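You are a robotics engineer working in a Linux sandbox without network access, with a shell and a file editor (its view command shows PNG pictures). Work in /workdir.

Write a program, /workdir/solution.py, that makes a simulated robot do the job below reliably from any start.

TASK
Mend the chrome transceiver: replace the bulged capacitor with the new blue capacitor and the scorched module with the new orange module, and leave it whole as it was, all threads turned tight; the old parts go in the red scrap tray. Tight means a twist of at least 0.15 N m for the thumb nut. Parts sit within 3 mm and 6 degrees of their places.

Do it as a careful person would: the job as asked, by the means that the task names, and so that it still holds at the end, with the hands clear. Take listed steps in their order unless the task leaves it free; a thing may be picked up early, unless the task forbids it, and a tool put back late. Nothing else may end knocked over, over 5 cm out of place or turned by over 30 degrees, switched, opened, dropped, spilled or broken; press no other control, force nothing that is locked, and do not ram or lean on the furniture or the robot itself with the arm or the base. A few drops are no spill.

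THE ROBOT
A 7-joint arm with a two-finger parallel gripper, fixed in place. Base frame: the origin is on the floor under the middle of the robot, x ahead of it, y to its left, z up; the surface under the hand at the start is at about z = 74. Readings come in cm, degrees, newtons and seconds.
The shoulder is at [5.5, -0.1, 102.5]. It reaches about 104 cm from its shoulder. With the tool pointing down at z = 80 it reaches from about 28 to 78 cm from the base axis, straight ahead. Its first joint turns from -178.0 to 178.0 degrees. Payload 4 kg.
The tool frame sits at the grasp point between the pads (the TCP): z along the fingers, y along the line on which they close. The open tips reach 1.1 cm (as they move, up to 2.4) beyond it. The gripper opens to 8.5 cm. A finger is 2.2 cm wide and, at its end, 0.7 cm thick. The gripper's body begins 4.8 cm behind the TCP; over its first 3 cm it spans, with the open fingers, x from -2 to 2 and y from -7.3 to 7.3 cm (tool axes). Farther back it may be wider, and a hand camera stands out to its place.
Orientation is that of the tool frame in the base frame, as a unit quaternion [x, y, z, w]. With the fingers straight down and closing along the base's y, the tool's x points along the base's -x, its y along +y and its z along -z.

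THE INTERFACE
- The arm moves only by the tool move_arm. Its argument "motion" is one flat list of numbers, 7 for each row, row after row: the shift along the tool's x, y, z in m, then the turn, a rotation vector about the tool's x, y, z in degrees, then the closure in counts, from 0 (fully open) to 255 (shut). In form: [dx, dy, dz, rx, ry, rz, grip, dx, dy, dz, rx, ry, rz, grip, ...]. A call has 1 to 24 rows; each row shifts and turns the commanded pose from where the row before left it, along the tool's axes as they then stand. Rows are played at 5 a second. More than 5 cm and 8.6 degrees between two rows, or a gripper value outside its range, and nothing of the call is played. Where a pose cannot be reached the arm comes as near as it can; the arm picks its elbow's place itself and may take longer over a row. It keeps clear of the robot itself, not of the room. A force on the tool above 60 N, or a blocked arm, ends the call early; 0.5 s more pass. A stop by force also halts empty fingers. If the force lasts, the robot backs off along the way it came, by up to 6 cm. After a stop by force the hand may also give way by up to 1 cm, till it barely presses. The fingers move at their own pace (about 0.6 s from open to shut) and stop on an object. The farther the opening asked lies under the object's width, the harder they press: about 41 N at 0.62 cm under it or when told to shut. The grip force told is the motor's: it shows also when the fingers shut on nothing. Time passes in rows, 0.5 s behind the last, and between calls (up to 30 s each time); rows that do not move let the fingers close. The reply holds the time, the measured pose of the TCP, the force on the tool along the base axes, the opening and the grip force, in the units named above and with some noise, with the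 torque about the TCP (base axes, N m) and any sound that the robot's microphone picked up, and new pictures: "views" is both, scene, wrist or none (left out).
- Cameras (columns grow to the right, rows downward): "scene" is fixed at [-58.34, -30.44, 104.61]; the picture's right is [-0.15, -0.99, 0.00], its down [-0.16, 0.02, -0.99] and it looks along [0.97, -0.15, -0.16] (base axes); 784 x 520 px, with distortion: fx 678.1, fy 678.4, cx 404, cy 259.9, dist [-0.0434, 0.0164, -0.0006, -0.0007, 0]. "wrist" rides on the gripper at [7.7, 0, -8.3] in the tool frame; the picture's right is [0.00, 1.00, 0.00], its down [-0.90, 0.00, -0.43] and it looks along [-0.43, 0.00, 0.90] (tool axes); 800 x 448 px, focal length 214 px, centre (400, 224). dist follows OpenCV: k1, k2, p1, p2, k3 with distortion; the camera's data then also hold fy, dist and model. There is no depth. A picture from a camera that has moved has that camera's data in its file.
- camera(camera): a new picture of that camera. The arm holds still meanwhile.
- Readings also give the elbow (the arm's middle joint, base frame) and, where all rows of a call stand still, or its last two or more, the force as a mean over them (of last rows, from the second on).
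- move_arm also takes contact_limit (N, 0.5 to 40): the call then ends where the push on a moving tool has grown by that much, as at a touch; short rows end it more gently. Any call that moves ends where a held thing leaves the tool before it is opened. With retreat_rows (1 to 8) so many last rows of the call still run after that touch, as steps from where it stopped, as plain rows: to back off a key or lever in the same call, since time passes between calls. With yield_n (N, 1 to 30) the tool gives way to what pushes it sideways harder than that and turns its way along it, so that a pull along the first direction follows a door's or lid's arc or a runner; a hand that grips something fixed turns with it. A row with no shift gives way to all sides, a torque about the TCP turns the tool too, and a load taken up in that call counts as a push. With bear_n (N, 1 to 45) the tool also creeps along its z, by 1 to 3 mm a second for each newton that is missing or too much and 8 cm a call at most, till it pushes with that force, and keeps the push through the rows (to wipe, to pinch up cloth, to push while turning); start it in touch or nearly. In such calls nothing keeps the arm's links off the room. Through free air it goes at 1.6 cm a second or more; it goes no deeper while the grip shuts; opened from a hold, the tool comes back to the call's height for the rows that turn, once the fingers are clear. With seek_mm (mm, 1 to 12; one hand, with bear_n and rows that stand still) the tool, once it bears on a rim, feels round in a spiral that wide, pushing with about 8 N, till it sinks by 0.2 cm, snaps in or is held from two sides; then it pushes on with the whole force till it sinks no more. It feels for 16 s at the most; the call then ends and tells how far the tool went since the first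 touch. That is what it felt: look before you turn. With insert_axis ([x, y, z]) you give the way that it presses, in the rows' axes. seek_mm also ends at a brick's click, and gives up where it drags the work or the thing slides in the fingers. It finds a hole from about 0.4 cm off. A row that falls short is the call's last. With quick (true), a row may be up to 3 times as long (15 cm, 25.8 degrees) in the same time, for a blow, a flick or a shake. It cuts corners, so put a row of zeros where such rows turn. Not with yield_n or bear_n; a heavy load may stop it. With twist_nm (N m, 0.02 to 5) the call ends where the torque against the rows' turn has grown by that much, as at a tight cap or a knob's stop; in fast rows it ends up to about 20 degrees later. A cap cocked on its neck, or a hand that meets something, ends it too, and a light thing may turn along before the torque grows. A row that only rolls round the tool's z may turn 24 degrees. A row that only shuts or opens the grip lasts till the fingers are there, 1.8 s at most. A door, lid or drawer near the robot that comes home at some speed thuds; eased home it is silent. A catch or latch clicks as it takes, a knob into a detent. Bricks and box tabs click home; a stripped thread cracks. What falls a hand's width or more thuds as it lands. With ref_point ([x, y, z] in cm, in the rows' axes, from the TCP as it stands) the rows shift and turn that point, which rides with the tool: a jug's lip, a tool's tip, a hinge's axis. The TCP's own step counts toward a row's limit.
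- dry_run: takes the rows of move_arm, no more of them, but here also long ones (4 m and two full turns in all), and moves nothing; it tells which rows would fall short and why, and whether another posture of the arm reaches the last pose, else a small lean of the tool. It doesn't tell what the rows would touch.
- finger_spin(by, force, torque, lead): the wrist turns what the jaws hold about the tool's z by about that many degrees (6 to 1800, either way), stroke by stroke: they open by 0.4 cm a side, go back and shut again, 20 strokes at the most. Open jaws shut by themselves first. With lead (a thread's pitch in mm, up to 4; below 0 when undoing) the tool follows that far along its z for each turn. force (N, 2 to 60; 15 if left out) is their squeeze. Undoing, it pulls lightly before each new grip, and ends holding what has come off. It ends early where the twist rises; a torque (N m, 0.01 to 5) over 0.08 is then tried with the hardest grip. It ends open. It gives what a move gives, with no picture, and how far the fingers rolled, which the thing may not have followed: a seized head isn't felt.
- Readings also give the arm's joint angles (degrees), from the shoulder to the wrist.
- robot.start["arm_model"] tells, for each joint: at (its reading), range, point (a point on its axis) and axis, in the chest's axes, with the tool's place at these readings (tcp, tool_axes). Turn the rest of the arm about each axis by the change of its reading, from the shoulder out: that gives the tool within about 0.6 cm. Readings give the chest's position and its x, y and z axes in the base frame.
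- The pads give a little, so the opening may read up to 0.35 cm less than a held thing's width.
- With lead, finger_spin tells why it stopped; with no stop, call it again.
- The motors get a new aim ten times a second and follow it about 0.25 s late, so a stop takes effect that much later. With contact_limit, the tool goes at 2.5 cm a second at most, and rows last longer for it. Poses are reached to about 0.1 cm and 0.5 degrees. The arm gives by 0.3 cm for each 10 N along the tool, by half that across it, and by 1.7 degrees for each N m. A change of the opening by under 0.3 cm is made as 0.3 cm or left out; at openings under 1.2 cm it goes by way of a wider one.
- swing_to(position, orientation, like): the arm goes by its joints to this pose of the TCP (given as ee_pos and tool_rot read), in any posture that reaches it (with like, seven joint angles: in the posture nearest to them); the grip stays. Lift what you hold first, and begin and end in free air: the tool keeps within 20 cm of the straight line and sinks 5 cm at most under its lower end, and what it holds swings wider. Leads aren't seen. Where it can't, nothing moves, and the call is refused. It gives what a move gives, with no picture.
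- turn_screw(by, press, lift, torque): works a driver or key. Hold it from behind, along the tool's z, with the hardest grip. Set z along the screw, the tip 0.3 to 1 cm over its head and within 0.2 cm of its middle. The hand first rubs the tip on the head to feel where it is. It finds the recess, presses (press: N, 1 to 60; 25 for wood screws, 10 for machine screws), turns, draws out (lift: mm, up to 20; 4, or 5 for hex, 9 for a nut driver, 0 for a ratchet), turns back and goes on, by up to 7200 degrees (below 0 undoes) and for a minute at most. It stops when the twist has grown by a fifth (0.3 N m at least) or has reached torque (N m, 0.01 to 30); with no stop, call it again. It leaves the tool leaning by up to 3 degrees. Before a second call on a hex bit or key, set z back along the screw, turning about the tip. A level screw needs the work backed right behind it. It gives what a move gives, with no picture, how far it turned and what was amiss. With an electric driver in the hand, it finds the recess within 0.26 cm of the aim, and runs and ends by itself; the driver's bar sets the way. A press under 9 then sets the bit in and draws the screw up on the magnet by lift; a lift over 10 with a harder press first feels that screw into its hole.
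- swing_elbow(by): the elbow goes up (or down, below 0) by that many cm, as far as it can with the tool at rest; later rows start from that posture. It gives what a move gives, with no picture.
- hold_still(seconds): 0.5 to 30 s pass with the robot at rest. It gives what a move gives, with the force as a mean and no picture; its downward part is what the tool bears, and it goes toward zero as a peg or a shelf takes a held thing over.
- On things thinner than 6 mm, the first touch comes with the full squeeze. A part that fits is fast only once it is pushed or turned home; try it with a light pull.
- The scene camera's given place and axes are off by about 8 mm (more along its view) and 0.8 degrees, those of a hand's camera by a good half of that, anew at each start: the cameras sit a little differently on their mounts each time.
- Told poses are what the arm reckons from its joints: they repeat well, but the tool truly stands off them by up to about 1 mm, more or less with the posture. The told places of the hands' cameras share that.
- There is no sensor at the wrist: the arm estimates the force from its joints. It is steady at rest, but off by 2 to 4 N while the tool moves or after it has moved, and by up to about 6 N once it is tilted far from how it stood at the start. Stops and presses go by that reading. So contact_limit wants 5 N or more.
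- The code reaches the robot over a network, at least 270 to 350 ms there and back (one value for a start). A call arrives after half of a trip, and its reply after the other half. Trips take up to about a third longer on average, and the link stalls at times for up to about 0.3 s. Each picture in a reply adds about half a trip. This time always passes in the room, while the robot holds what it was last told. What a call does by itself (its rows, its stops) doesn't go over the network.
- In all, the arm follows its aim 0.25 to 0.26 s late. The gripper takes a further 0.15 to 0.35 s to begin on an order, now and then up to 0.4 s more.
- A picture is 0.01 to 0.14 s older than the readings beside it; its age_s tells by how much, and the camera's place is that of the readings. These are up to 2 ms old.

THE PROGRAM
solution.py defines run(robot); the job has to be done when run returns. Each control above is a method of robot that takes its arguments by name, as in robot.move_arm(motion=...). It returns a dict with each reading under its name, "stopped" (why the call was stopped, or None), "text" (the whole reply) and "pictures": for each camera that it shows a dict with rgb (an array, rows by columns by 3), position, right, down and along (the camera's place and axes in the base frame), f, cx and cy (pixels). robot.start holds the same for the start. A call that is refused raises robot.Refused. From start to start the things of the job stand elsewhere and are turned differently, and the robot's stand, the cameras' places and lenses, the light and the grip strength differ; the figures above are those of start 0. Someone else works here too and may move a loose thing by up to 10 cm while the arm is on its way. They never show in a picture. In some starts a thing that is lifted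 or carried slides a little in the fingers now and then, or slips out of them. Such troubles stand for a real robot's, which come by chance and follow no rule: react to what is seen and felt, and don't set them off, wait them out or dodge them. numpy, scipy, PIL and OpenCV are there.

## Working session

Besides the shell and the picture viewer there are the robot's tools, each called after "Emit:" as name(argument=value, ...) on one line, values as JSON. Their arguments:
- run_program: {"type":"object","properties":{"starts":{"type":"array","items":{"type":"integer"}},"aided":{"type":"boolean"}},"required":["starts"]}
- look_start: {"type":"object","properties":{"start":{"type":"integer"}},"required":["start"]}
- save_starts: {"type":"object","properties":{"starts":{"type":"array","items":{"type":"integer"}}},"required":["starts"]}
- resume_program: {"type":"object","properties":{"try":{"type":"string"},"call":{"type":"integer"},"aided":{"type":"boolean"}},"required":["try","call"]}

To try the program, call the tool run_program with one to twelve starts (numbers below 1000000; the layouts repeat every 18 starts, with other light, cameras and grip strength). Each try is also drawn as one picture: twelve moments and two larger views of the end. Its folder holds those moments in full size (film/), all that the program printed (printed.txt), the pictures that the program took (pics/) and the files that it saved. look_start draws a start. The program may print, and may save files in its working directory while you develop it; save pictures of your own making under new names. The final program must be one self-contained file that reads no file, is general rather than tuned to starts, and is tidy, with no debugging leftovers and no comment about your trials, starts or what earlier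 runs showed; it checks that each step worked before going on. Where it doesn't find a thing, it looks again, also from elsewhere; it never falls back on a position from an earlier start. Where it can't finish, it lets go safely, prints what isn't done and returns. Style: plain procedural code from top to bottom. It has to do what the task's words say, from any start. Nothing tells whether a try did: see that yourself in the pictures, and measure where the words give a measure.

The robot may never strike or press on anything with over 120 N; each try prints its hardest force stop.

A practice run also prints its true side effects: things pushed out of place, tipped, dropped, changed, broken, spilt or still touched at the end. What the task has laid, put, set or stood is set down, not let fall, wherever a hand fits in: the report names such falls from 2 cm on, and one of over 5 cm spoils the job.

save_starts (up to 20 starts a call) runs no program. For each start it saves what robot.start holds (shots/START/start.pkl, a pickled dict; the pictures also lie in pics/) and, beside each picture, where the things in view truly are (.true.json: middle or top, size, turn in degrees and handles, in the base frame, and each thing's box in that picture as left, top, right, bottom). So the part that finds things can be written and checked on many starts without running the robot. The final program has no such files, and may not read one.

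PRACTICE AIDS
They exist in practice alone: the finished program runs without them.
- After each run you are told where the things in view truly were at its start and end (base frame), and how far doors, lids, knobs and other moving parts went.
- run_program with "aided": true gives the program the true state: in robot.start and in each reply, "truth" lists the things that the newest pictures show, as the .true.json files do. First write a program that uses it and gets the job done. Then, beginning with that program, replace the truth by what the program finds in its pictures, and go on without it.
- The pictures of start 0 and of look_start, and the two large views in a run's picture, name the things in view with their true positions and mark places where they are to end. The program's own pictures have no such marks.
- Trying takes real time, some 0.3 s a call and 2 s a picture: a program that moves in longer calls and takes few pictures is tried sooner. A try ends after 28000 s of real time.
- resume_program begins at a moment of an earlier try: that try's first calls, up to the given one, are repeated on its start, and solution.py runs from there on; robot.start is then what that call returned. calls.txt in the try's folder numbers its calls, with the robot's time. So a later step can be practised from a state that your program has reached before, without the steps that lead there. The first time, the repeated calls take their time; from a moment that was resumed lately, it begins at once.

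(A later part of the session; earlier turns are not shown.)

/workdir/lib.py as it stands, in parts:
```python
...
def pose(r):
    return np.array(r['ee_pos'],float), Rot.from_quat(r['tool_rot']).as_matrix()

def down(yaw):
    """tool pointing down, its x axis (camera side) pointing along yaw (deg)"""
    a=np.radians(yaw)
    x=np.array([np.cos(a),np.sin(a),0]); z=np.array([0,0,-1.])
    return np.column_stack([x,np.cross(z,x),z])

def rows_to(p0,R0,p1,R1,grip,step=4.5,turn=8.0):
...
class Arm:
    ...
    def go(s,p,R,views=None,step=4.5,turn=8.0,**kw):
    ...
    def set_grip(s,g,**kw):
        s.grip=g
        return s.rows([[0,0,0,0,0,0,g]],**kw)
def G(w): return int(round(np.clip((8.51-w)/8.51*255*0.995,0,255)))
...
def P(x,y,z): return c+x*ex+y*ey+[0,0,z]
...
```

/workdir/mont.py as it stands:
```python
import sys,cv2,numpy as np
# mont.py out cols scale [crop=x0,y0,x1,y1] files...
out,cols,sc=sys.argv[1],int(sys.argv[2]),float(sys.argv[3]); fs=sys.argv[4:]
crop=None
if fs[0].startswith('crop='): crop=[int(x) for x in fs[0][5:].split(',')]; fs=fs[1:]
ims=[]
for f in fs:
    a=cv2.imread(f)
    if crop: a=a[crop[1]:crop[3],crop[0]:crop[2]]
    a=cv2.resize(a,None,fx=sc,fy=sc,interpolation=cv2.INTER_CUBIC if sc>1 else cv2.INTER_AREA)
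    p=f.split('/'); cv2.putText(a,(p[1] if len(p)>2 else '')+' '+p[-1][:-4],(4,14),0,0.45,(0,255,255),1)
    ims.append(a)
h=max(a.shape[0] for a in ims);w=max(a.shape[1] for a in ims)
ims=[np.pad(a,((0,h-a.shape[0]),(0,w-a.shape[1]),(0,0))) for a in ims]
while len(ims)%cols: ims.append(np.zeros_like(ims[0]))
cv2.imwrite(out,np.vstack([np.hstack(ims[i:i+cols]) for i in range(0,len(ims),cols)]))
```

```bash
cd /workdir; head -8 runs/006_start0/printed.txt | cut -c1-180;  P=runs/006_start0/pics; F=($(ls $P/*wrist.png)); echo ${#F[@]}; python3 mont.py v/a.png 3 3 crop=310,120,490,280 ${F[@]: -9}
```

```text
go [-4.1   1.23 84.  ] err [ 0.03  0.02 -0.05] 0.37 F [-0.5, 0.7, 0.6] w 2.99 
go [-4.1   1.23 78.6 ] err [-0.05 -0.16  0.19] 0.46 F [0.3, -2.3, 0.1] w 2.99 stopped in row 2: the force on the tool changed by
   R ee_pos: [39.54, -41.05, 78.8] | contact_force: [-2.5, -1.5, 2.5] | mean force: [-0.92, -1.66, 1.65] | wrist_torque: [0.01, 0.09, -0.03] | width: 1.8 | grasp_force: 40.6 | hear
go [-4.1   1.23 78.8 ] err [-0.06 -0.04  0.  ] 0.24 F [-3.2, -1.9, 2.0] w 1.8 
go [-4.1   1.23 79.  ] err [-0.06 -0.04  0.01] 0.26 F [-3.1, -2.3, 1.2] w 1.8 
go [-4.1   1.23 79.3 ] err [0.22 0.17 0.03] 0.27 F [1.3, 0.5, 1.9] w 1.8 
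go [-4.1   1.23 79.6 ] err [-0.05 -0.02 -0.01] 0.24 F [1.4, -0.3, 0.9] w 1.8 
go [-4.1   1.23 80.  ] err [0.05 0.   0.05] 0.08 F [2.3, 1.1, 1.3] w 1.8 
10
```

View /workdir/v/a.png

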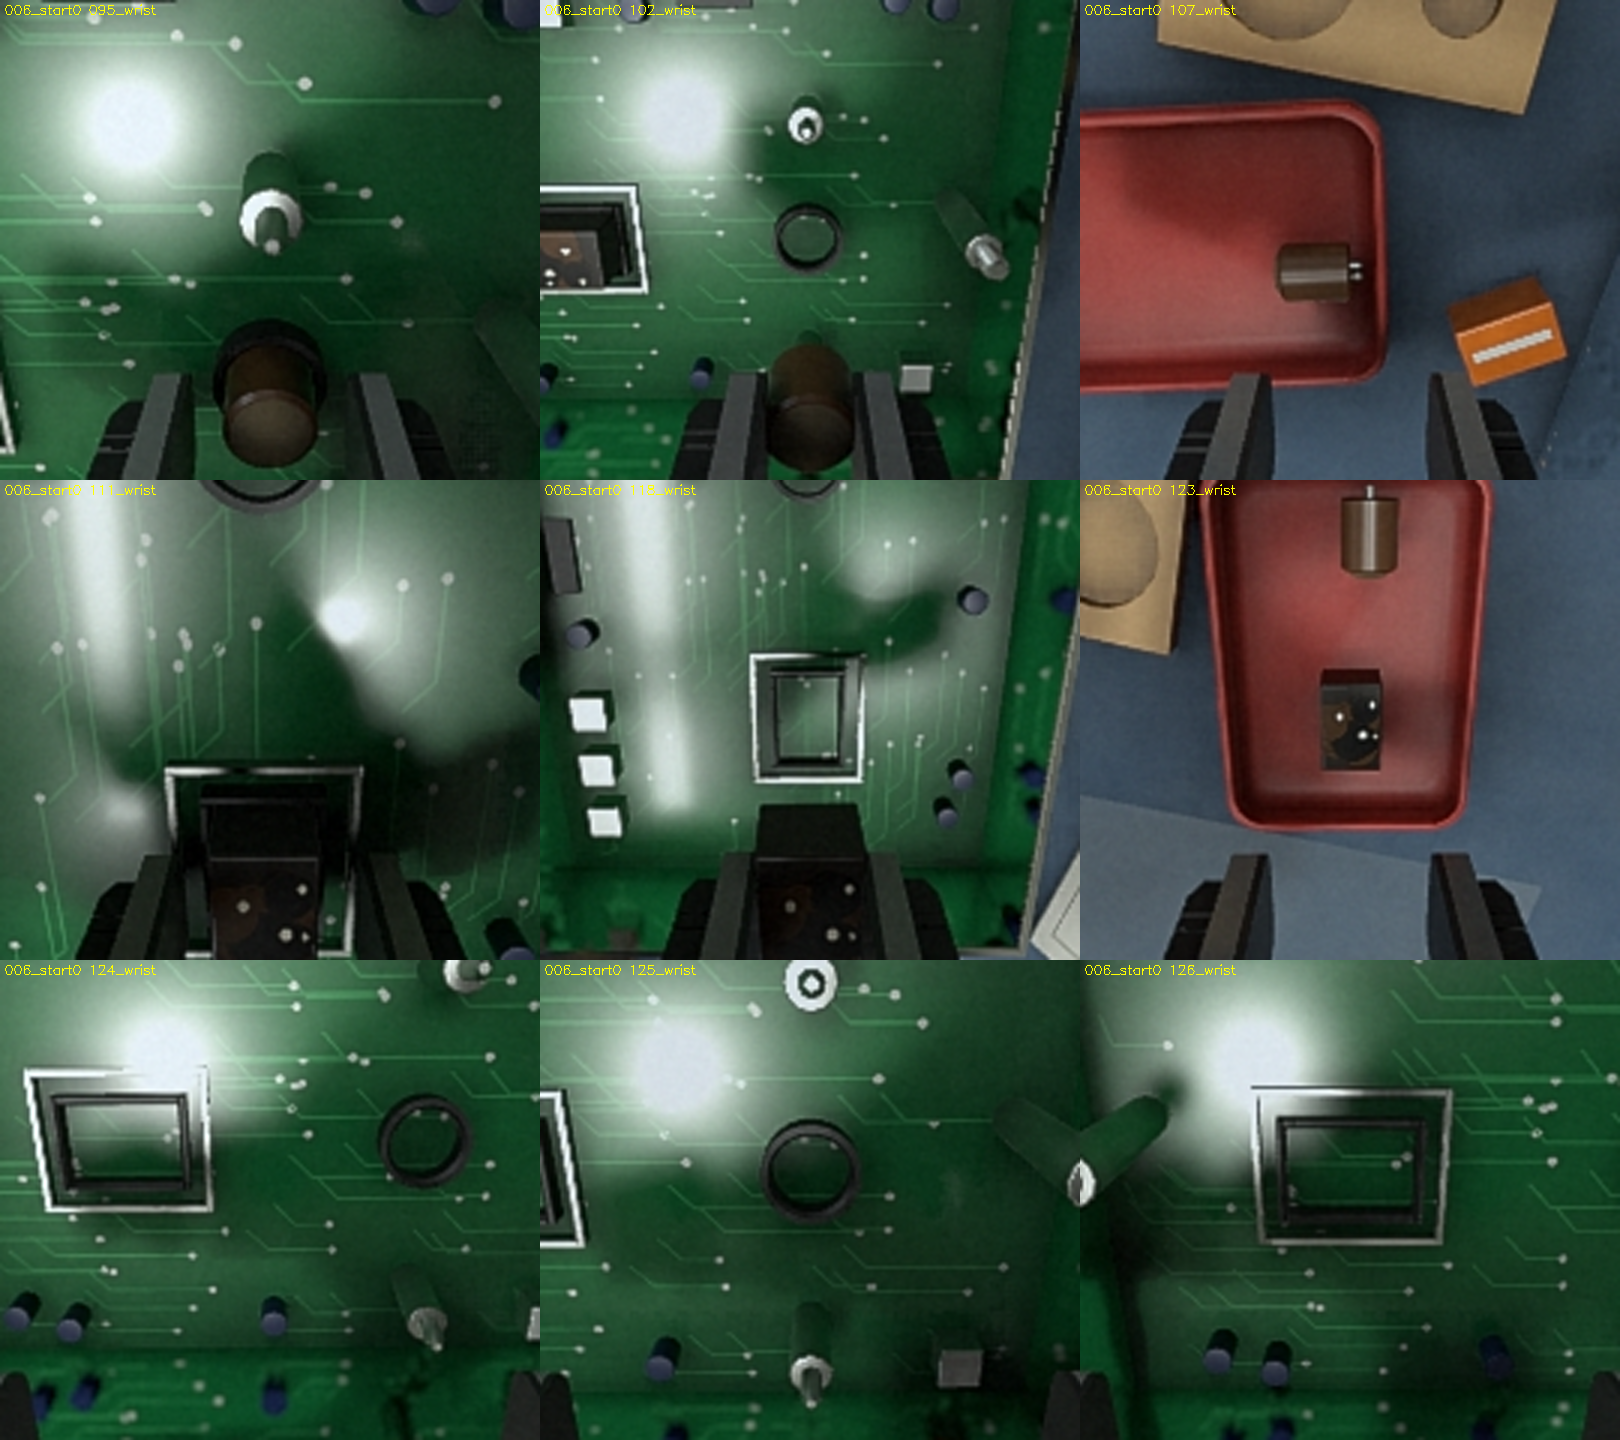

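```bash
cd /workdir; grep -o "hear.*" runs/006_start0/printed.txt; python3 mont.py v/a.png 3 0.66 $(for s in 6 7 8 9 10 11 12 13 14 15 16 17; do echo shots/$s/pics/000_wrist.png; done); python3 mont.py v/b.png 4 0.5 $(for s in 6 7 8 9 10 11 12 13 14 15 16 17; do echo shots/$s/pics/000_scene.png; done); for s in $(seq 0 17); do python3 -c "
import json;d=json.load(open('shots/$s/pics/000_scene.json'));print($s,d['position'],d['along'],d['f'])"; done
```

```text
heard: pop
0 [-58.34, -30.44, 104.61] [0.975, -0.1497, -0.1641] 678.1
1 [-52.33, -29.29, 108.53] [0.9746, 0.0028, -0.2241] 678.1
2 [-43.25, -53.51, 106.86] [0.98, 0.0251, -0.1972] 678.1
3 [46.48, 35.56, 109.01] [-0.1112, -0.9695, -0.2184] 678.1
4 [56.28, -38.83, 108.95] [-0.1821, 0.9529, -0.2427] 678.1
5 [-42.23, -63.47, 111.27] [0.9582, 0.0953, -0.2698] 678.1
6 [-35.61, -67.51, 114.57] [0.8949, 0.3173, -0.3137] 678.1
7 [-83.77, -45.16, 122.02] [0.9612, 0.048, -0.2718] 678.1
8 [-37.02, -53.25, 107.07] [0.9706, 0.0849, -0.2253] 678.1
9 [-69.51, -51.04, 121.28] [0.9629, 0.0233, -0.269] 678.1
10 [-30.77, -76.03, 124.01] [0.7472, 0.5091, -0.4271] 659.0
11 [63.09, -36.39, 104.93] [-0.2096, 0.958, -0.1958] 678.1
12 [10.66, -44.08, 168.38] [0.3352, -0.0743, -0.9392] 678.1
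13 [-72.18, -91.45, 136.02] [0.8432, 0.3658, -0.3941] 678.1
14 [66.88, -67.39, 139.4] [-0.1864, 0.8892, -0.4179] 678.1
15 [-75.91, -45.76, 128.45] [0.9464, 0.018, -0.3224] 678.1
16 [-68.24, -64.14, 134.02] [0.9098, 0.1553, -0.3849] 678.1
17 [-46.95, -50.59, 126.02] [0.8887, 0.0984, -0.4478] 664.4
```

View /workdir/v/a.png

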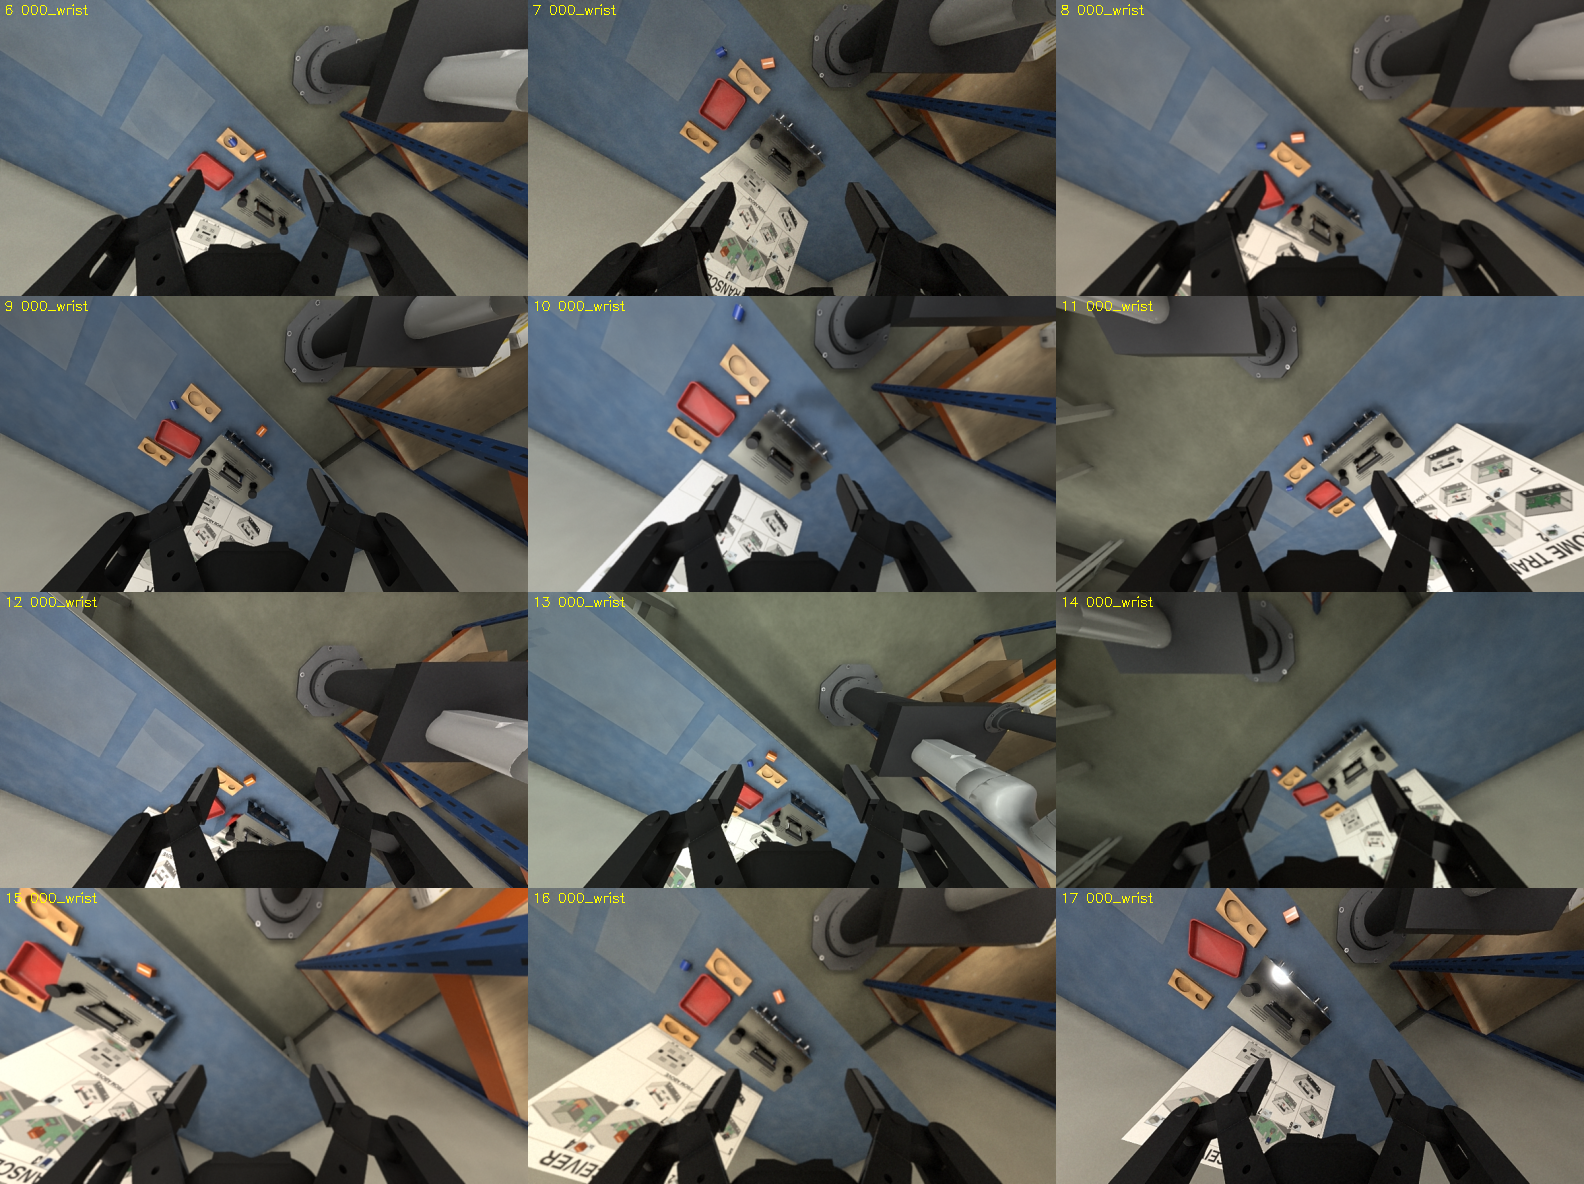

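View /workdir/v/b.png

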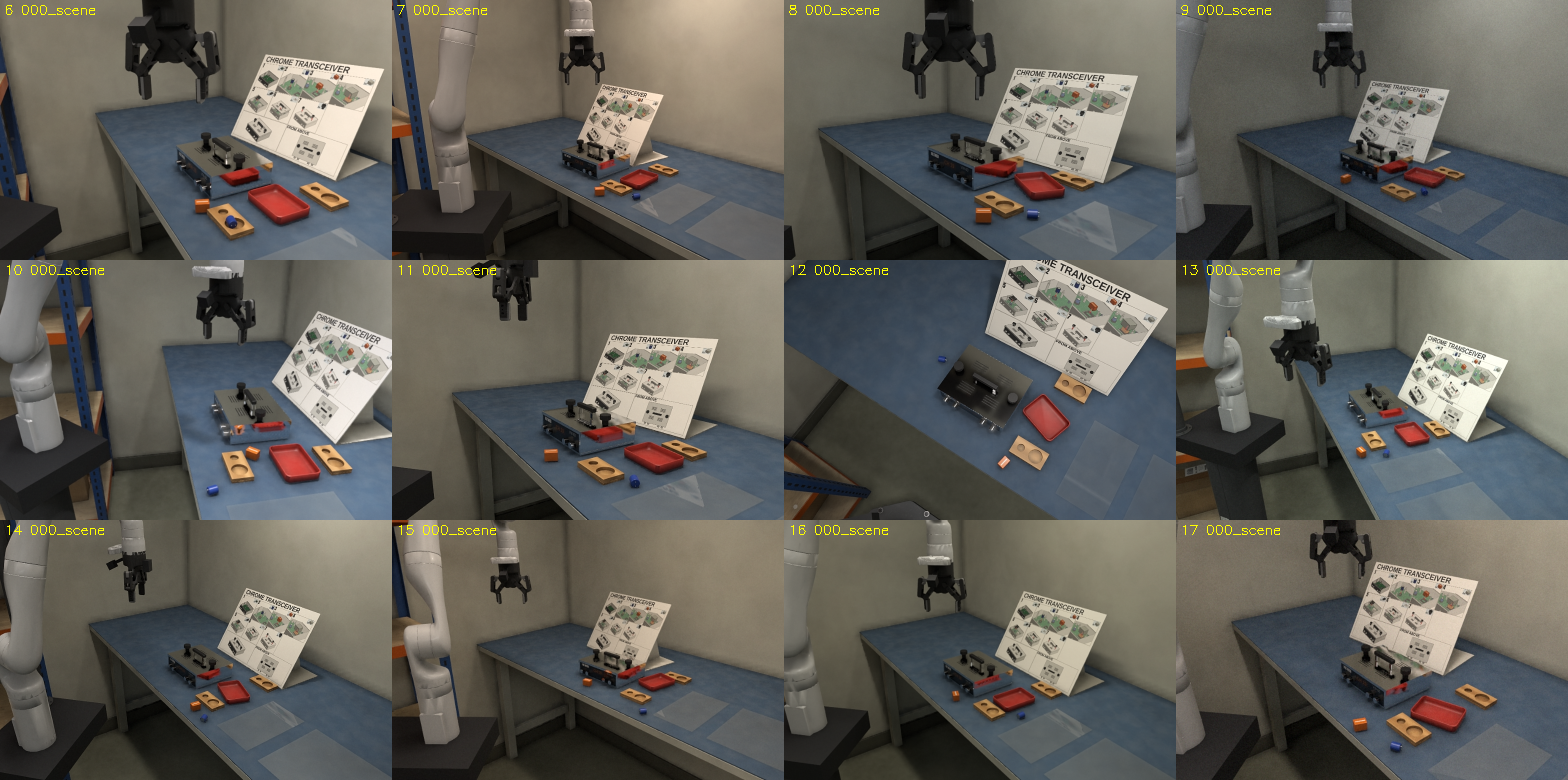

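```bash
cd /workdir; cat > solution.py <<'EOF'
exec(open('/workdir/lib.py').read())
def run(robot):
    a=Arm(robot)
    print(robot.dry_run(motion=[0,0,0.02,0,0,0,0,0,0,2,0,0,0,0]))
    p=np.array([-17,-40,96.]); 
    a.go(p,down(-100))
    r=robot.camera(camera='scene'); print(r.keys()); print(r['text'])
    print(a.last['ee_pos'],a.last['tool_rot'])
    a.go(p,down(-13))
    for w in (8.5,5.5,3.0,1.8):
        r=a.set_grip(G(w),views='scene'); print(r['ee_pos'],r['tool_rot'],r['width'])
    a.go(p+[0,0,-10],down(-100),views='scene');print(a.last['ee_pos'],a.last['tool_rot'])
    a.go([0,-50,100],down(-90))
    R=down(-45)
    r=robot.swing_to(position=list(P(0,0,92)),orientation=list(Rot.from_matrix(R).as_quat()),like=[-55,35,0,85,0,60,0]); print(r['text']); a.last=r
    pc,Rc=P(0,0,92),R
    rng=np.random.default_rng(0)
    def show(tag,r):
        p,R=pose(r); print(tag,np.round(p-pc,2),np.round(np.degrees(Rot.from_matrix(R@Rc.T).as_rotvec()),2),r['contact_force'],r['time_s'])
    for k in range(12):
        d=rng.normal(size=3)*[3,0.1,1][k%3]; d[2]*=0.5
        rows=rows_to(pc,Rc,pc+d,Rc,0); pc=pc+d
        if k>=6: rows+=[[0]*7]*3
        show('move %.2f'%np.linalg.norm(d),a.rows(rows))
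        show('   zero',a.rows([[0]*7]))
        show('   hold',robot.hold_still(seconds=1))
EOF
```

```text
(no output)
```

Emit:
run_program(starts=[0])

```text
start 0: the program crashed; ended at 0 s after 1 calls; force stops 0; side effects: none; picture: runs/007_start0/film.png
truly, at the start (base frame, cm): chrome cover middle [35.9, -43.0, 81.0], turned -135.0 degrees; blue capacitor middle [13.0, -44.6, 74.9], turned 133.0 degrees; orange module middle [26.3, -52.7, 75.2], turned 77.0 degrees; thumb nut middle [42.1, -36.8, 81.4], turned -135.0 degrees; thumb nut middle [29.7, -49.2, 81.4], turned -135.0 degrees; red scrap tray top [18.7, -59.4, 74.4], turned 58.0 degrees; red scrap tray middle [18.7, -59.4, 75.1], turned 58.0 degrees; transceiver chassis middle [35.5, -42.5, 77.7], turned -135.0 degrees; short bubble sheet middle [6.9, -68.4, 74.2], its own corners [[3.4, -55.0, 74.2], [-6.5, -64.9, 74.2], [10.4, -81.9, 74.2], [20.3, -72.0, 74.2]], 100% lying open
truly, at the end (base frame, cm): chrome cover middle [35.9, -43.0, 81.0], turned -135.0 degrees; blue capacitor middle [13.0, -44.6, 74.9], turned 133.0 degrees; orange module middle [26.3, -52.7, 75.2], turned 77.0 degrees; thumb nut middle [42.1, -36.8, 81.4], turned -135.0 degrees; thumb nut middle [29.7, -49.2, 81.4], turned -135.0 degrees; red scrap tray top [18.7, -59.4, 74.4], turned 58.0 degrees; red scrap tray middle [18.7, -59.4, 75.1], turned 58.0 degrees; transceiver chassis middle [35.5, -42.5, 77.7], turned -135.0 degrees; short bubble sheet middle [6.9, -68.4, 74.2], its own corners [[3.4, -55.0, 74.2], [-6.5, -64.9, 74.2], [10.4, -81.9, 74.2], [20.3, -72.0, 74.2]], 100% lying open
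Traceback (most recent call last):
  File "solution.py", line 4, in run
    print(robot.dry_run(motion=[0,0,0.02,0,0,0,0,0,0,2,0,0,0,0]))
          ~~~~~~~~~~~~~^^^^^^^^^^^^^^^^^^^^^^^^^^^^^^^^^^^^^^^^^
Refused: 2 is not a number from -1.5 to 1.5
```

```bash
cd /workdir; sed -i 's/motion=\[0,0,0.02,0,0,0,0,0,0,2,0,0,0,0\]))/motion=[0,0,0.02,0,0,0,0,0,0,1.2,0,0,0,0])); print(robot.dry_run(motion=[0,0,0.02,0,0,0,0]))/' solution.py
```

```text
(no output)
```

Emit:
run_program(starts=[0], aided=true)

```text
start 0: the program ran to its end; ended at 73 s after 48 calls; force stops 0; side effects: none; picture: runs/008_start0/film.png
truly, at the start (base frame, cm): chrome cover middle [35.9, -43.0, 81.0], turned -135.0 degrees; blue capacitor middle [13.0, -44.6, 74.9], turned 133.0 degrees; orange module middle [26.3, -52.7, 75.2], turned 77.0 degrees; thumb nut middle [42.1, -36.8, 81.4], turned -135.0 degrees; thumb nut middle [29.7, -49.2, 81.4], turned -135.0 degrees; red scrap tray top [18.7, -59.4, 74.4], turned 58.0 degrees; red scrap tray middle [18.7, -59.4, 75.1], turned 58.0 degrees; transceiver chassis middle [35.5, -42.5, 77.7], turned -135.0 degrees; short bubble sheet middle [6.9, -68.4, 74.2], its own corners [[3.4, -55.0, 74.2], [-6.5, -64.9, 74.2], [10.4, -81.9, 74.2], [20.3, -72.0, 74.2]], 100% lying open
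truly, at the end (base frame, cm): chrome cover middle [35.9, -43.0, 81.0], turned -135.0 degrees; blue capacitor middle [13.0, -44.6, 74.9], turned 133.0 degrees; orange module middle [26.3, -52.7, 75.2], turned 77.0 degrees; thumb nut middle [42.1, -36.8, 81.4], turned -135.0 degrees; thumb nut middle [29.7, -49.2, 81.4], turned -135.0 degrees; red scrap tray top [18.7, -59.4, 74.4], turned 58.0 degrees; transceiver chassis middle [35.5, -42.5, 77.7], turned -135.0 degrees; red scrap tray middle [18.7, -59.4, 75.1], turned 58.0 degrees; transceiver leaflet middle [56.5, -59.1, 87.3], turned -152.0 degrees; short bubble sheet middle [6.9, -68.4, 74.2], its own corners [[3.4, -55.0, 74.2], [-6.5, -64.9, 74.2], [10.4, -81.9, 74.2], [20.3, -72.0, 74.2]], 100% lying open
2] [-0.11  0.04 -0.03] [-0.1, 1.1, 2.9] 23.4
   zero [0.02 0.03 0.03] [-0.11  0.04 -0.03] [0.1, 1.2, 2.8] 24.4
   hold [0.02 0.03 0.03] [-0.11  0.04 -0.03] [-0.1, 1.3, 2.9] 26.2
move 0.06 [-0.02 -0.04  0.02] [-0.11  0.04 -0.03] [-0.2, 1.0, 1.5] 27.2
   zero [-0.01 -0.03  0.02] [-0.11  0.04 -0.03] [0.1, 1.0, 1.5] 28.3
   hold [-0.01 -0.03  0.02] [-0.11  0.04 -0.03] [-0.3, 0.9, 1.5] 30.2
move 1.65 [-0.02 -0.05 -0.02] [-0.11  0.04 -0.13] [0.5, 0.7, 1.0] 31.3
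   zero [-0.02  0.01  0.01] [-0.11  0.04 -0.03] [-0.2, 0.7, 1.1] 32.3
   hold [-0.02  0.02  0.01] [-0.11  0.04 -0.03] [-0.3, 0.8, 0.9] 34.1
move 4.23 [0.01 0.01 0.03] [-0.11  0.04 -0.03] [-0.8, 0.6, 2.5] 35.3
   zero [0.01 0.01 0.03] [-0.11  0.04 -0.03] [-0.9, 0.8, 2.6] 36.4
   hold [0.01 0.01 0.03] [-0.11  0.04 -0.03] [-0.8, 0.7, 2.5] 38.2
move 0.24 [-0.   -0.04  0.01] [-0.11  0.04 -0.03] [-1.6, -0.8, 2.4] 39.3
   zero [ 0.01 -0.04 -0.01] [-0.11  0.04 -0.03] [-1.6, -0.6, 2.5] 40.4
   hold [ 0.01 -0.04 -0.01] [-0.11  0.04 -0.03] [-1.5, -0.7, 2.2] 42.1
move 0.93 [-0.05  0.02 -0.05] [-0.04 -0.11 -0.03] [0.6, -2.4, 2.7] 43.2
   zero [-0.03  0.03 -0.04] [-0.11  0.04 -0.03] [0.5, -2.6, 2.8] 44.2
   hold [-0.03  0.03 -0.04] [-0.11  0.04 -0.03] [0.5, -2.4, 2.9] 46.0
move 3.37 [ 0.   -0.01  0.02] [-0.11  0.04 -0.03] [-0.4, 0.0, 1.6] 47.7
   zero [ 0.   -0.01  0.01] [-0.11  0.04 -0.03] [-0.2, 0.2, 1.5] 48.8
   hold [ 0.   -0.01  0.01] [-0.11  0.04 -0.03] [-0.3, 0.1, 1.7] 50.6
move 0.15 [-0.01  0.04  0.03] [-0.11  0.04 -0.03] [0.9, 0.5, 1.5] 52.3
   zero [-0.01  0.04  0.04] [-0.11  0.04 -0.03] [1.2, 0.6, 1.4] 53.3
   hold [-0.01  0.04  0.04] [-0.11  0.04 -0.03] [1.0, 0.4, 1.6] 55.2
move 0.98 [-0.02  0.02 -0.  ] [-0.11  0.04 -0.03] [0.7, 0.1, -0.3] 56.8
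   zero [-0.02  0.02  0.01] [-0.11  0.04 -0.03] [0.5, 0.3, -0.4] 57.8
   hold [-0.02  0.02  0.01] [-0.11  0.04 -0.03] [0.5, 0.1, -0.5] 59.7
move 3.10 [-0.02  0.03  0.03] [-0.11  0.04 -0.03] [0.2, -0.1, 2.3] 61.3
   zero [-0.02  0.04  0.02] [-0.11  0.04 -0.03] [0.7, 0.1, 2.2] 62.4
   hold [-0.02  0.03  0.02] [-0.11  0.04 -0.03] [0.5, 0.0, 2.3] 64.2
move 0.10 [-0.01 -0.03  0.02] [-0.11  0.04 -0.03] [0.4, -0.3, 2.7] 65.8
   zero [-0.01 -0.03  0.02] [-0.11  0.04 -0.03] [0.4, -0.5, 2.8] 66.8
   hold [-0.01 -0.03  0.02] [-0.11  0.04 -0.03] [0.5, -0.1, 2.6] 68.7
move 0.61 [ 0.01 -0.01 -0.  ] [-0.11  0.04 -0.03] [-0.4, -0.6, 0.0] 70.3
   zero [ 0.01 -0.01 -0.  ] [-0.11  0.04 -0.03] [-0.6, -0.8, 0.5] 71.3
   hold [ 0.01 -0.01 -0.  ] [-0.11  0.04 -0.03] [-0.4, -0.5, 0.3] 73.1
```

```bash
cd /workdir; head -45 runs/008_start0/printed.txt | grep -v -E "^(chest|elbow)" | cut -c1-700; ls runs/008_start0/pics/*.png | xargs -n1 basename | tr '\n' ' '; python3 mont.py v/a.png 3 0.66 $(ls runs/008_start0/pics/*scene.png | tail -6)
```

```text
{'stopped': None, 'text': 'would fall short: row 2 (row 2: joint 2 at its end (1 is at the shoulder); short by 37.9 cm and 0.0 degrees; no clear posture reaches the last pose from here)', 'would fall short': 'row 2 (row 2: joint 2 at its end (1 is at the shoulder); short by 37.9 cm and 0.0 degrees; no clear posture reaches the last pose from here)', 'truth': [{'name': 'chrome cover', 'centre': [35.9, -43.0, 81.0], 'size': [21.5, 16.4, 4.4], 'yaw': -135.0, 'tilt': 0, 'foot_top_z': [78.8, 83.2]}, {'name': 'blue capacitor', 'centre': [13.0, -44.6, 74.9], 'size': [1.8, 1.8, 2.4], 'yaw': 133.0, 'tilt': 90, 'foot_top_z': [74.0, 75.8]}, {'name': 'orange module', 'centre': [26.3, -52.7, 75.2], 'size
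{'stopped': None, 'text': 'every row is in reach', 'every row is in reach': '', 'truth': [{'name': 'chrome cover', 'centre': [35.9, -43.0, 81.0], 'size': [21.5, 16.4, 4.4], 'yaw': -135.0, 'tilt': 0, 'foot_top_z': [78.8, 83.2]}, {'name': 'blue capacitor', 'centre': [13.0, -44.6, 74.9], 'size': [1.8, 1.8, 2.4], 'yaw': 133.0, 'tilt': 90, 'foot_top_z': [74.0, 75.8]}, {'name': 'orange module', 'centre': [26.3, -52.7, 75.2], 'size': [3.0, 2.0, 2.4], 'yaw': 77.0, 'tilt': 0, 'foot_top_z': [74.0, 76.4]}, {'name': 'thumb nut', 'centre': [42.1, -36.8, 81.4], 'size': [2.7, 2.7, 2.5], 'yaw': -135.0, 'tilt': 0, 'foot_top_z': [80.2, 82.7]}, {'name': 'thumb nut', 'centre': [29.7, -49.2, 81.4], 'size': [2.7,
go [ 35.21 -39.5   96.  ] err [ 0.03 -0.07  0.03] 0.21 F [0.6, -0.1, 1.3] w 8.51 
dict_keys(['stopped', 'text', 'taken', 'truth', 'pictures'])
taken
[-16.97, -40.07, 96.03] [-0.642, 0.767, -0.001, 0.001]
go [ 35.21 -39.5   96.  ] err [-0.08  0.03  0.07] 0.39 F [0.4, 1.0, 0.7] w 8.51 
[-17.04, -39.97, 96.03] [0.994, -0.113, -0.003, -0.002] 8.51
[-17.04, -39.97, 96.03] [0.994, -0.113, -0.003, -0.002] 5.52
[-17.04, -39.97, 96.03] [0.994, -0.113, -0.003, -0.002] 2.99
[-17.04, -39.97, 96.04] [0.994, -0.113, -0.003, -0.002] 1.8
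go [ 35.21 -39.5   86.  ] err [ 0.   -0.03  0.03] 0.41 F [0.2, -1.2, 1.3] w 1.8 
[-17.0, -40.03, 86.03] [-0.644, 0.765, -0.003, -0.001]
go [ 30.26 -20.41 100.  ] err [ 0.06 -0.02 -0.03] 0.51 F [0.3, -0.4, 1.0] w 1.8 
time_s: 21.8
ee_pos: [35.88, -42.96, 92.01]
tool_rot: [0.924, -0.383, 0.0, 0.001]
contact_force: [1.2, 2.1, 1.5]
wrist_torque: [-0.38, 0.36, -0.02]
width: 1.8
grasp_force: 0.0
joint angles: [-57.9, 35.3, -4.4, 81.2, 2.9, 63.7, 8.0]
move 1.11 [0.02 0.03 0.02] [-0.11  0.04 -0.03] [-0.1, 1.1, 2.9] 23.4
   zero [0.02 0.03 0.03] [-0.11  0.04 -0.03] [0.1, 1.2, 2.8] 24.4
   hold [0.02 0.03 0.03] [-0.11  0.04 -0.03] [-0.1, 1.3, 2.9] 26.2
move 0.06 [-0.02 -0.04  0.02] [-0.11  0.04 -0.03] [-0.2, 1.0, 1.5] 27.2
   zero [-0.01 -0.03  0.02] [-0.11  0.04 -0.03] [0.1, 1.0, 1.5] 28.3
   hold [-0.01 -0.03  0.02] [-0.11  0.04 -0.03] [-0.3, 0.9, 1.5] 30.2
move 1.65 [-0.02 -0.05 -0.02] [-0.11  0.04 -0.13] [0.5, 0.7, 1.0] 31.3
   zero [-0.02  0.01  0.01] [-0.11  0.04 -0.03] [-0.2, 0.7, 1.1] 32.3
   hold [-0.02  0.02  0.01] [-0.11  0.04 -0.03] [-0.3, 0.8, 0.9] 34.1
move 4.23 [0.01 0.01 0.03] [-0.11  0.04 -0.03] [-0.8, 0.6, 2.5] 35.3
   zero [0.01 0.01 0.03] [-0.11  0.04 -0.03] [-0.9, 0.8, 2.6] 36.4
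   hold [0.01 0.01 0.03] [-0.11  0.04 -0.03] [-0.8, 0.7, 2.5] 38.2
move 0.24 [-0.   -0.04  0.01] [-0.11  0.04 -0.03] [-1.6, -0.8, 2.4] 39.3
   zero [ 0.01 -0.04 -0.01] [-0.11  0.04 -0.03] [-1.6, -0.6, 2.5] 40.4
   hold [ 0.01 -0.04 -0.01] [-0.11  0.04 -0.03] [-1.5, -0.7, 2.2] 42.1
move 0.93 [-0.05  0.02 -0.05] [-0.04 -0.11 -0.03] [0.6, -2.4, 2.7] 43.2
   zero [-0.03  0.03 -0.04] [-0.11  0.04 -0.03] [0.5, -2.6, 2.8] 44.2
   hold [-0.03  0.03 -0.04] [-0.11  0.04 -0.03] [0.5, -2.4, 2.9] 46.0
move 3.37 [ 0.   -0.01  0.02] [-0.11  0.04 -0.03] [-0.4, 0.0, 1.6] 47.7
   zero [ 0.   -0.01  0.01] [-0.11  0.04 -0.03] [-0.2, 0.2, 1.5] 48.8
000_scene.png 000_wrist.png 004_scene.png 006_scene.png 007_scene.png 008_scene.png 009_scene.png 010_scene.png 
```

View /workdir/v/a.png

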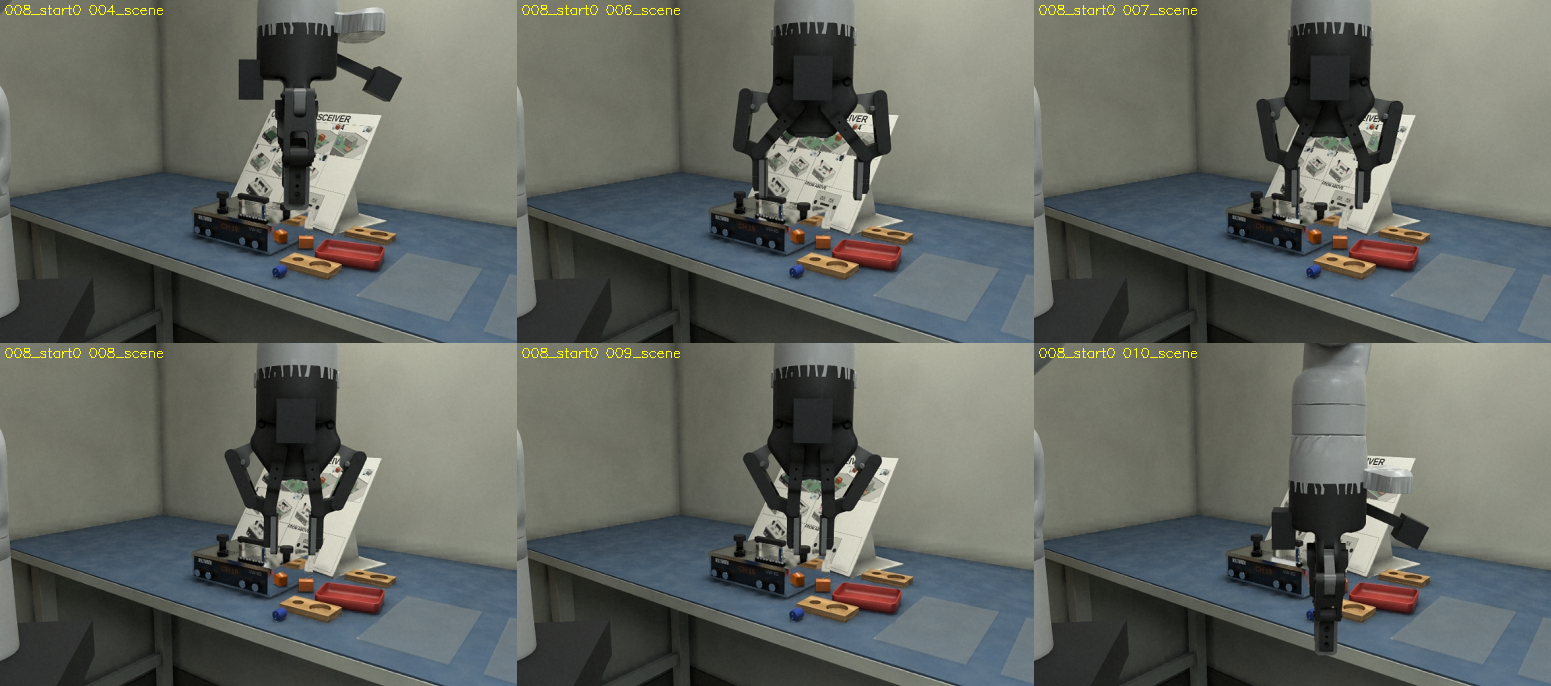

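```bash
cd /workdir; cat > dev.py <<'EOF'
import numpy as np, cv2, json
from scipy.spatial.transform import Rotation as Rot
def load(f):
    d=json.load(open(f+'.json')); d={k:(np.array(v) if isinstance(v,list) else v) for k,v in d.items()}
    d['rgb']=cv2.imread(f+'.png')[:,:,::-1].copy(); return d
def proj(d,X):
    q=(X-d['position'])@np.array([d['right'],d['down'],d['along']]).T
    x,y=q[...,0]/q[...,2],q[...,1]/q[...,2]
    if 'dist' in d:
        k1,k2,p1,p2,k3=d['dist']; r=x*x+y*y; s=1+k1*r+k2*r*r
        x,y=x*s+2*p1*x*y+p2*(r+2*x*x),y*s+p1*(r+2*y*y)+2*p2*x*y
    u=np.stack([d['f']*x+d['cx'],d.get('fy',d['f'])*y+d['cy']],-1); u[q[...,2]<=0]=-1e4
    return u
def rect(d,o,u,v,ur,vr,s,grid=1,gain=1):
    U,V=np.meshgrid(np.arange(ur[0],ur[1],1/s),np.arange(vr[1],vr[0],-1/s))
    m=(proj(d,o+U[...,None]*u+V[...,None]*v)-0.5).astype(np.float32)
    im=cv2.remap(d['rgb'],m[...,0],m[...,1],cv2.INTER_CUBIC)[:,:,::-1]
    im=(255*(im/255.)**(1/gain)).astype(np.uint8).copy()
    if grid:
        o2=im.copy()
        for a in np.arange(np.ceil(ur[0]/grid)*grid,ur[1],grid):
            x=int(round((a-ur[0])*s)); cv2.line(o2,(x,0),(x,im.shape[0]),(0,255,255) if a else (0,0,255),1); cv2.putText(im,'%g'%a,(x+2,10),0,0.33,(0,255,255),1);cv2.putText(o2,'%g'%a,(x+2,10),0,0.33,(0,255,255),1)
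        for a in np.arange(np.ceil(vr[0]/grid)*grid,vr[1],grid):
            y=int(round((vr[1]-a)*s)); cv2.line(o2,(0,y),(im.shape[1],y),(0,255,255) if a else (0,0,255),1); cv2.putText(im,'%g'%a,(2,y-2),0,0.33,(0,255,255),1); cv2.putText(o2,'%g'%a,(2,y-2),0,0.33,(0,255,255),1)
        im=cv2.addWeighted(im,0.72,o2,0.28,0)
    return im
EOF
python3 -c "
from dev import *
P='runs/008_start0/pics/'
R=Rot.from_quat([-0.644, 0.765, -0.003, -0.001]).as_matrix()
a=rect(load(P+'010_scene'),np.array([-17.0, -40.03, 86.03]),R[:,0],-R[:,2],(-8,12),(-4,24),22,gain=1.5)
R=Rot.from_quat([0.994, -0.113, -0.003, -0.002]).as_matrix()
b=[rect(load(P+f+'_scene'),np.array([-17.04, -39.97, 96.03]),R[:,1],-R[:,2],(-8,8),(-4,24),22,gain=1.5) for f in ('007','008','009')]
cv2.imwrite('v/a.png',np.hstack([a]+b))
"
```

```text
(no output)
```

View /workdir/v/a.png

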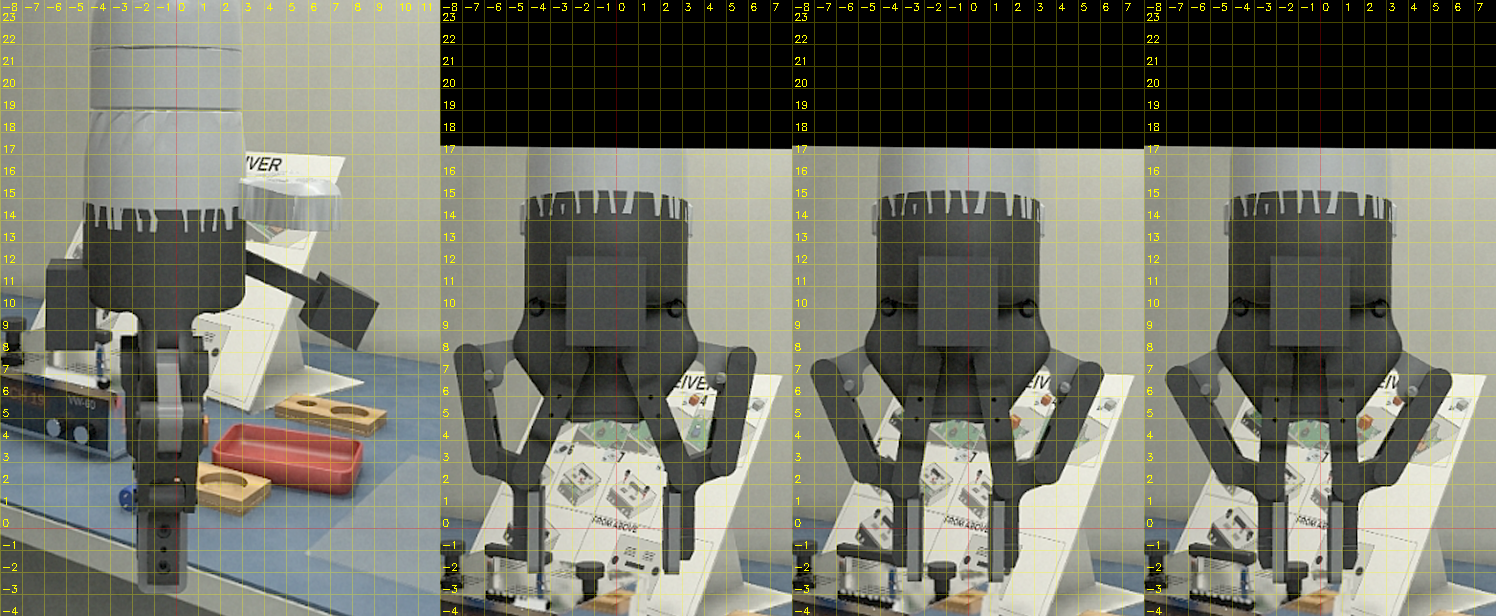

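```bash
cd /workdir; cat >> dev.py <<'EOF'
def truth(s):
    T={}
    for c in ('scene','wrist'):
        for t in json.load(open(f'shots/{s}/pics/000_{c}.true.json'))['things']:
            if 'centre' in t: T[t['name']]=t
    return T
def frame(s):
    t=truth(s)['chrome cover']; a=np.radians(t['yaw'])
    return np.array(t['centre'][:2]+[0.]),np.array([np.cos(a),np.sin(a),0]),np.array([-np.sin(a),np.cos(a),0])
EOF
python3 -c "
from dev import *
ims=[]
for s,cam in ((2,'wrist'),(15,'wrist'),(12,'scene'),(4,'wrist')):
    c,ex,ey=frame(s)
    ims.append(rect(load(f'shots/{s}/pics/000_{cam}'),c+[0,0,74],ex,ey,(-60,60),(-40,40),6.5,grid=10))
cv2.imwrite('v/a.png',np.vstack([np.hstack(ims[:2]),np.hstack(ims[2:])]))
for s in range(18):
    c,ex,ey=frame(s); T=truth(s); y0=T['chrome cover']['yaw']
    o='%2d robot %5.1f %5.1f |'%(s,-c@ex,-c@ey)
    for n in ('blue capacitor','orange module','red scrap tray','transceiver leaflet'):
        if n in T:
            d=np.array(T[n]['centre'])-c; o+=' %s %5.1f %5.1f %4d |'%(n.split()[-1][:4],d@ex,d@ey,(T[n]['yaw']-y0+180)%360-180)
    print(o)
"
```

```text
 0 robot  -5.0 -55.8 | capa  17.3 -15.1  -92 | modu  13.6   0.1 -148 | tray  23.8  -0.6 -167 |
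 1 robot   5.0 -55.8 | capa   0.9 -15.5   -1 | modu  29.1 -12.7 -102 | tray  18.7   1.1  -13 |
 2 robot  -5.0 -65.8 | capa  20.4  -4.9   92 | modu   7.2 -14.3  -76 | tray  21.5   4.5    0 |
 3 robot  -5.0 -65.8 | capa -17.7   0.1   30 | modu  18.6 -15.6   24 |
 4 robot   5.0 -65.8 | capa  15.6 -14.8  126 | modu  29.3  -6.7  131 | tray  21.6   4.5    0 |
 5 robot  -5.0 -70.8 | capa  23.6 -15.3 -109 | modu   0.3 -15.3    9 | tray  19.2   0.7  -35 |
 6 robot  -0.0 -60.8 | capa  21.6  -9.5 -102 | modu  13.4 -11.9   69 | tray  19.7   3.1   -1 |
 7 robot  -0.1 -55.8 | capa  29.0  -9.5 -112 | modu  19.4 -15.7 -126 | tray  21.6   0.9  -85 |
 8 robot   5.0 -65.8 | capa  28.1  -7.0   45 | modu  23.0 -15.6   51 | tray  19.1   4.7  156 |
 9 robot  -0.0 -65.8 | capa  25.5  -3.1  -34 | modu   2.6 -15.3  -84 | tray  18.7   5.0 -170 |
10 robot   4.9 -60.8 | capa  27.2 -16.6  -77 | modu  16.7  -4.1 -135 | tray  21.4   4.5    0 | leaf  -5.9  28.0    2 |
11 robot   5.0 -65.8 | capa  28.3  -6.5  -30 | modu   8.9 -15.0   66 |
12 robot  -5.0 -65.8 | capa -16.5   1.6   20 | modu  15.5 -15.1 -102 | tray  19.1   2.1  161 |
13 robot  -5.0 -55.8 | capa  28.6  -8.0  143 | modu  25.8 -15.3   13 |
14 robot   5.0 -65.8 | capa  27.1 -16.2  121 | modu  20.7 -15.2  -97 |
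15 robot  -0.0 -70.9 | capa  28.6 -15.8   58 | modu   0.4 -13.9 -164 |
16 robot  -0.0 -60.8 | capa  28.5  -3.0   91 | modu   7.7 -13.6  157 | tray  20.4   0.9  -93 |
17 robot  -5.0 -55.8 | capa  23.0 -15.3   29 | modu  12.4 -17.5   68 | tray  20.6   0.4   20 | leaf -14.0  22.8    8 |
```

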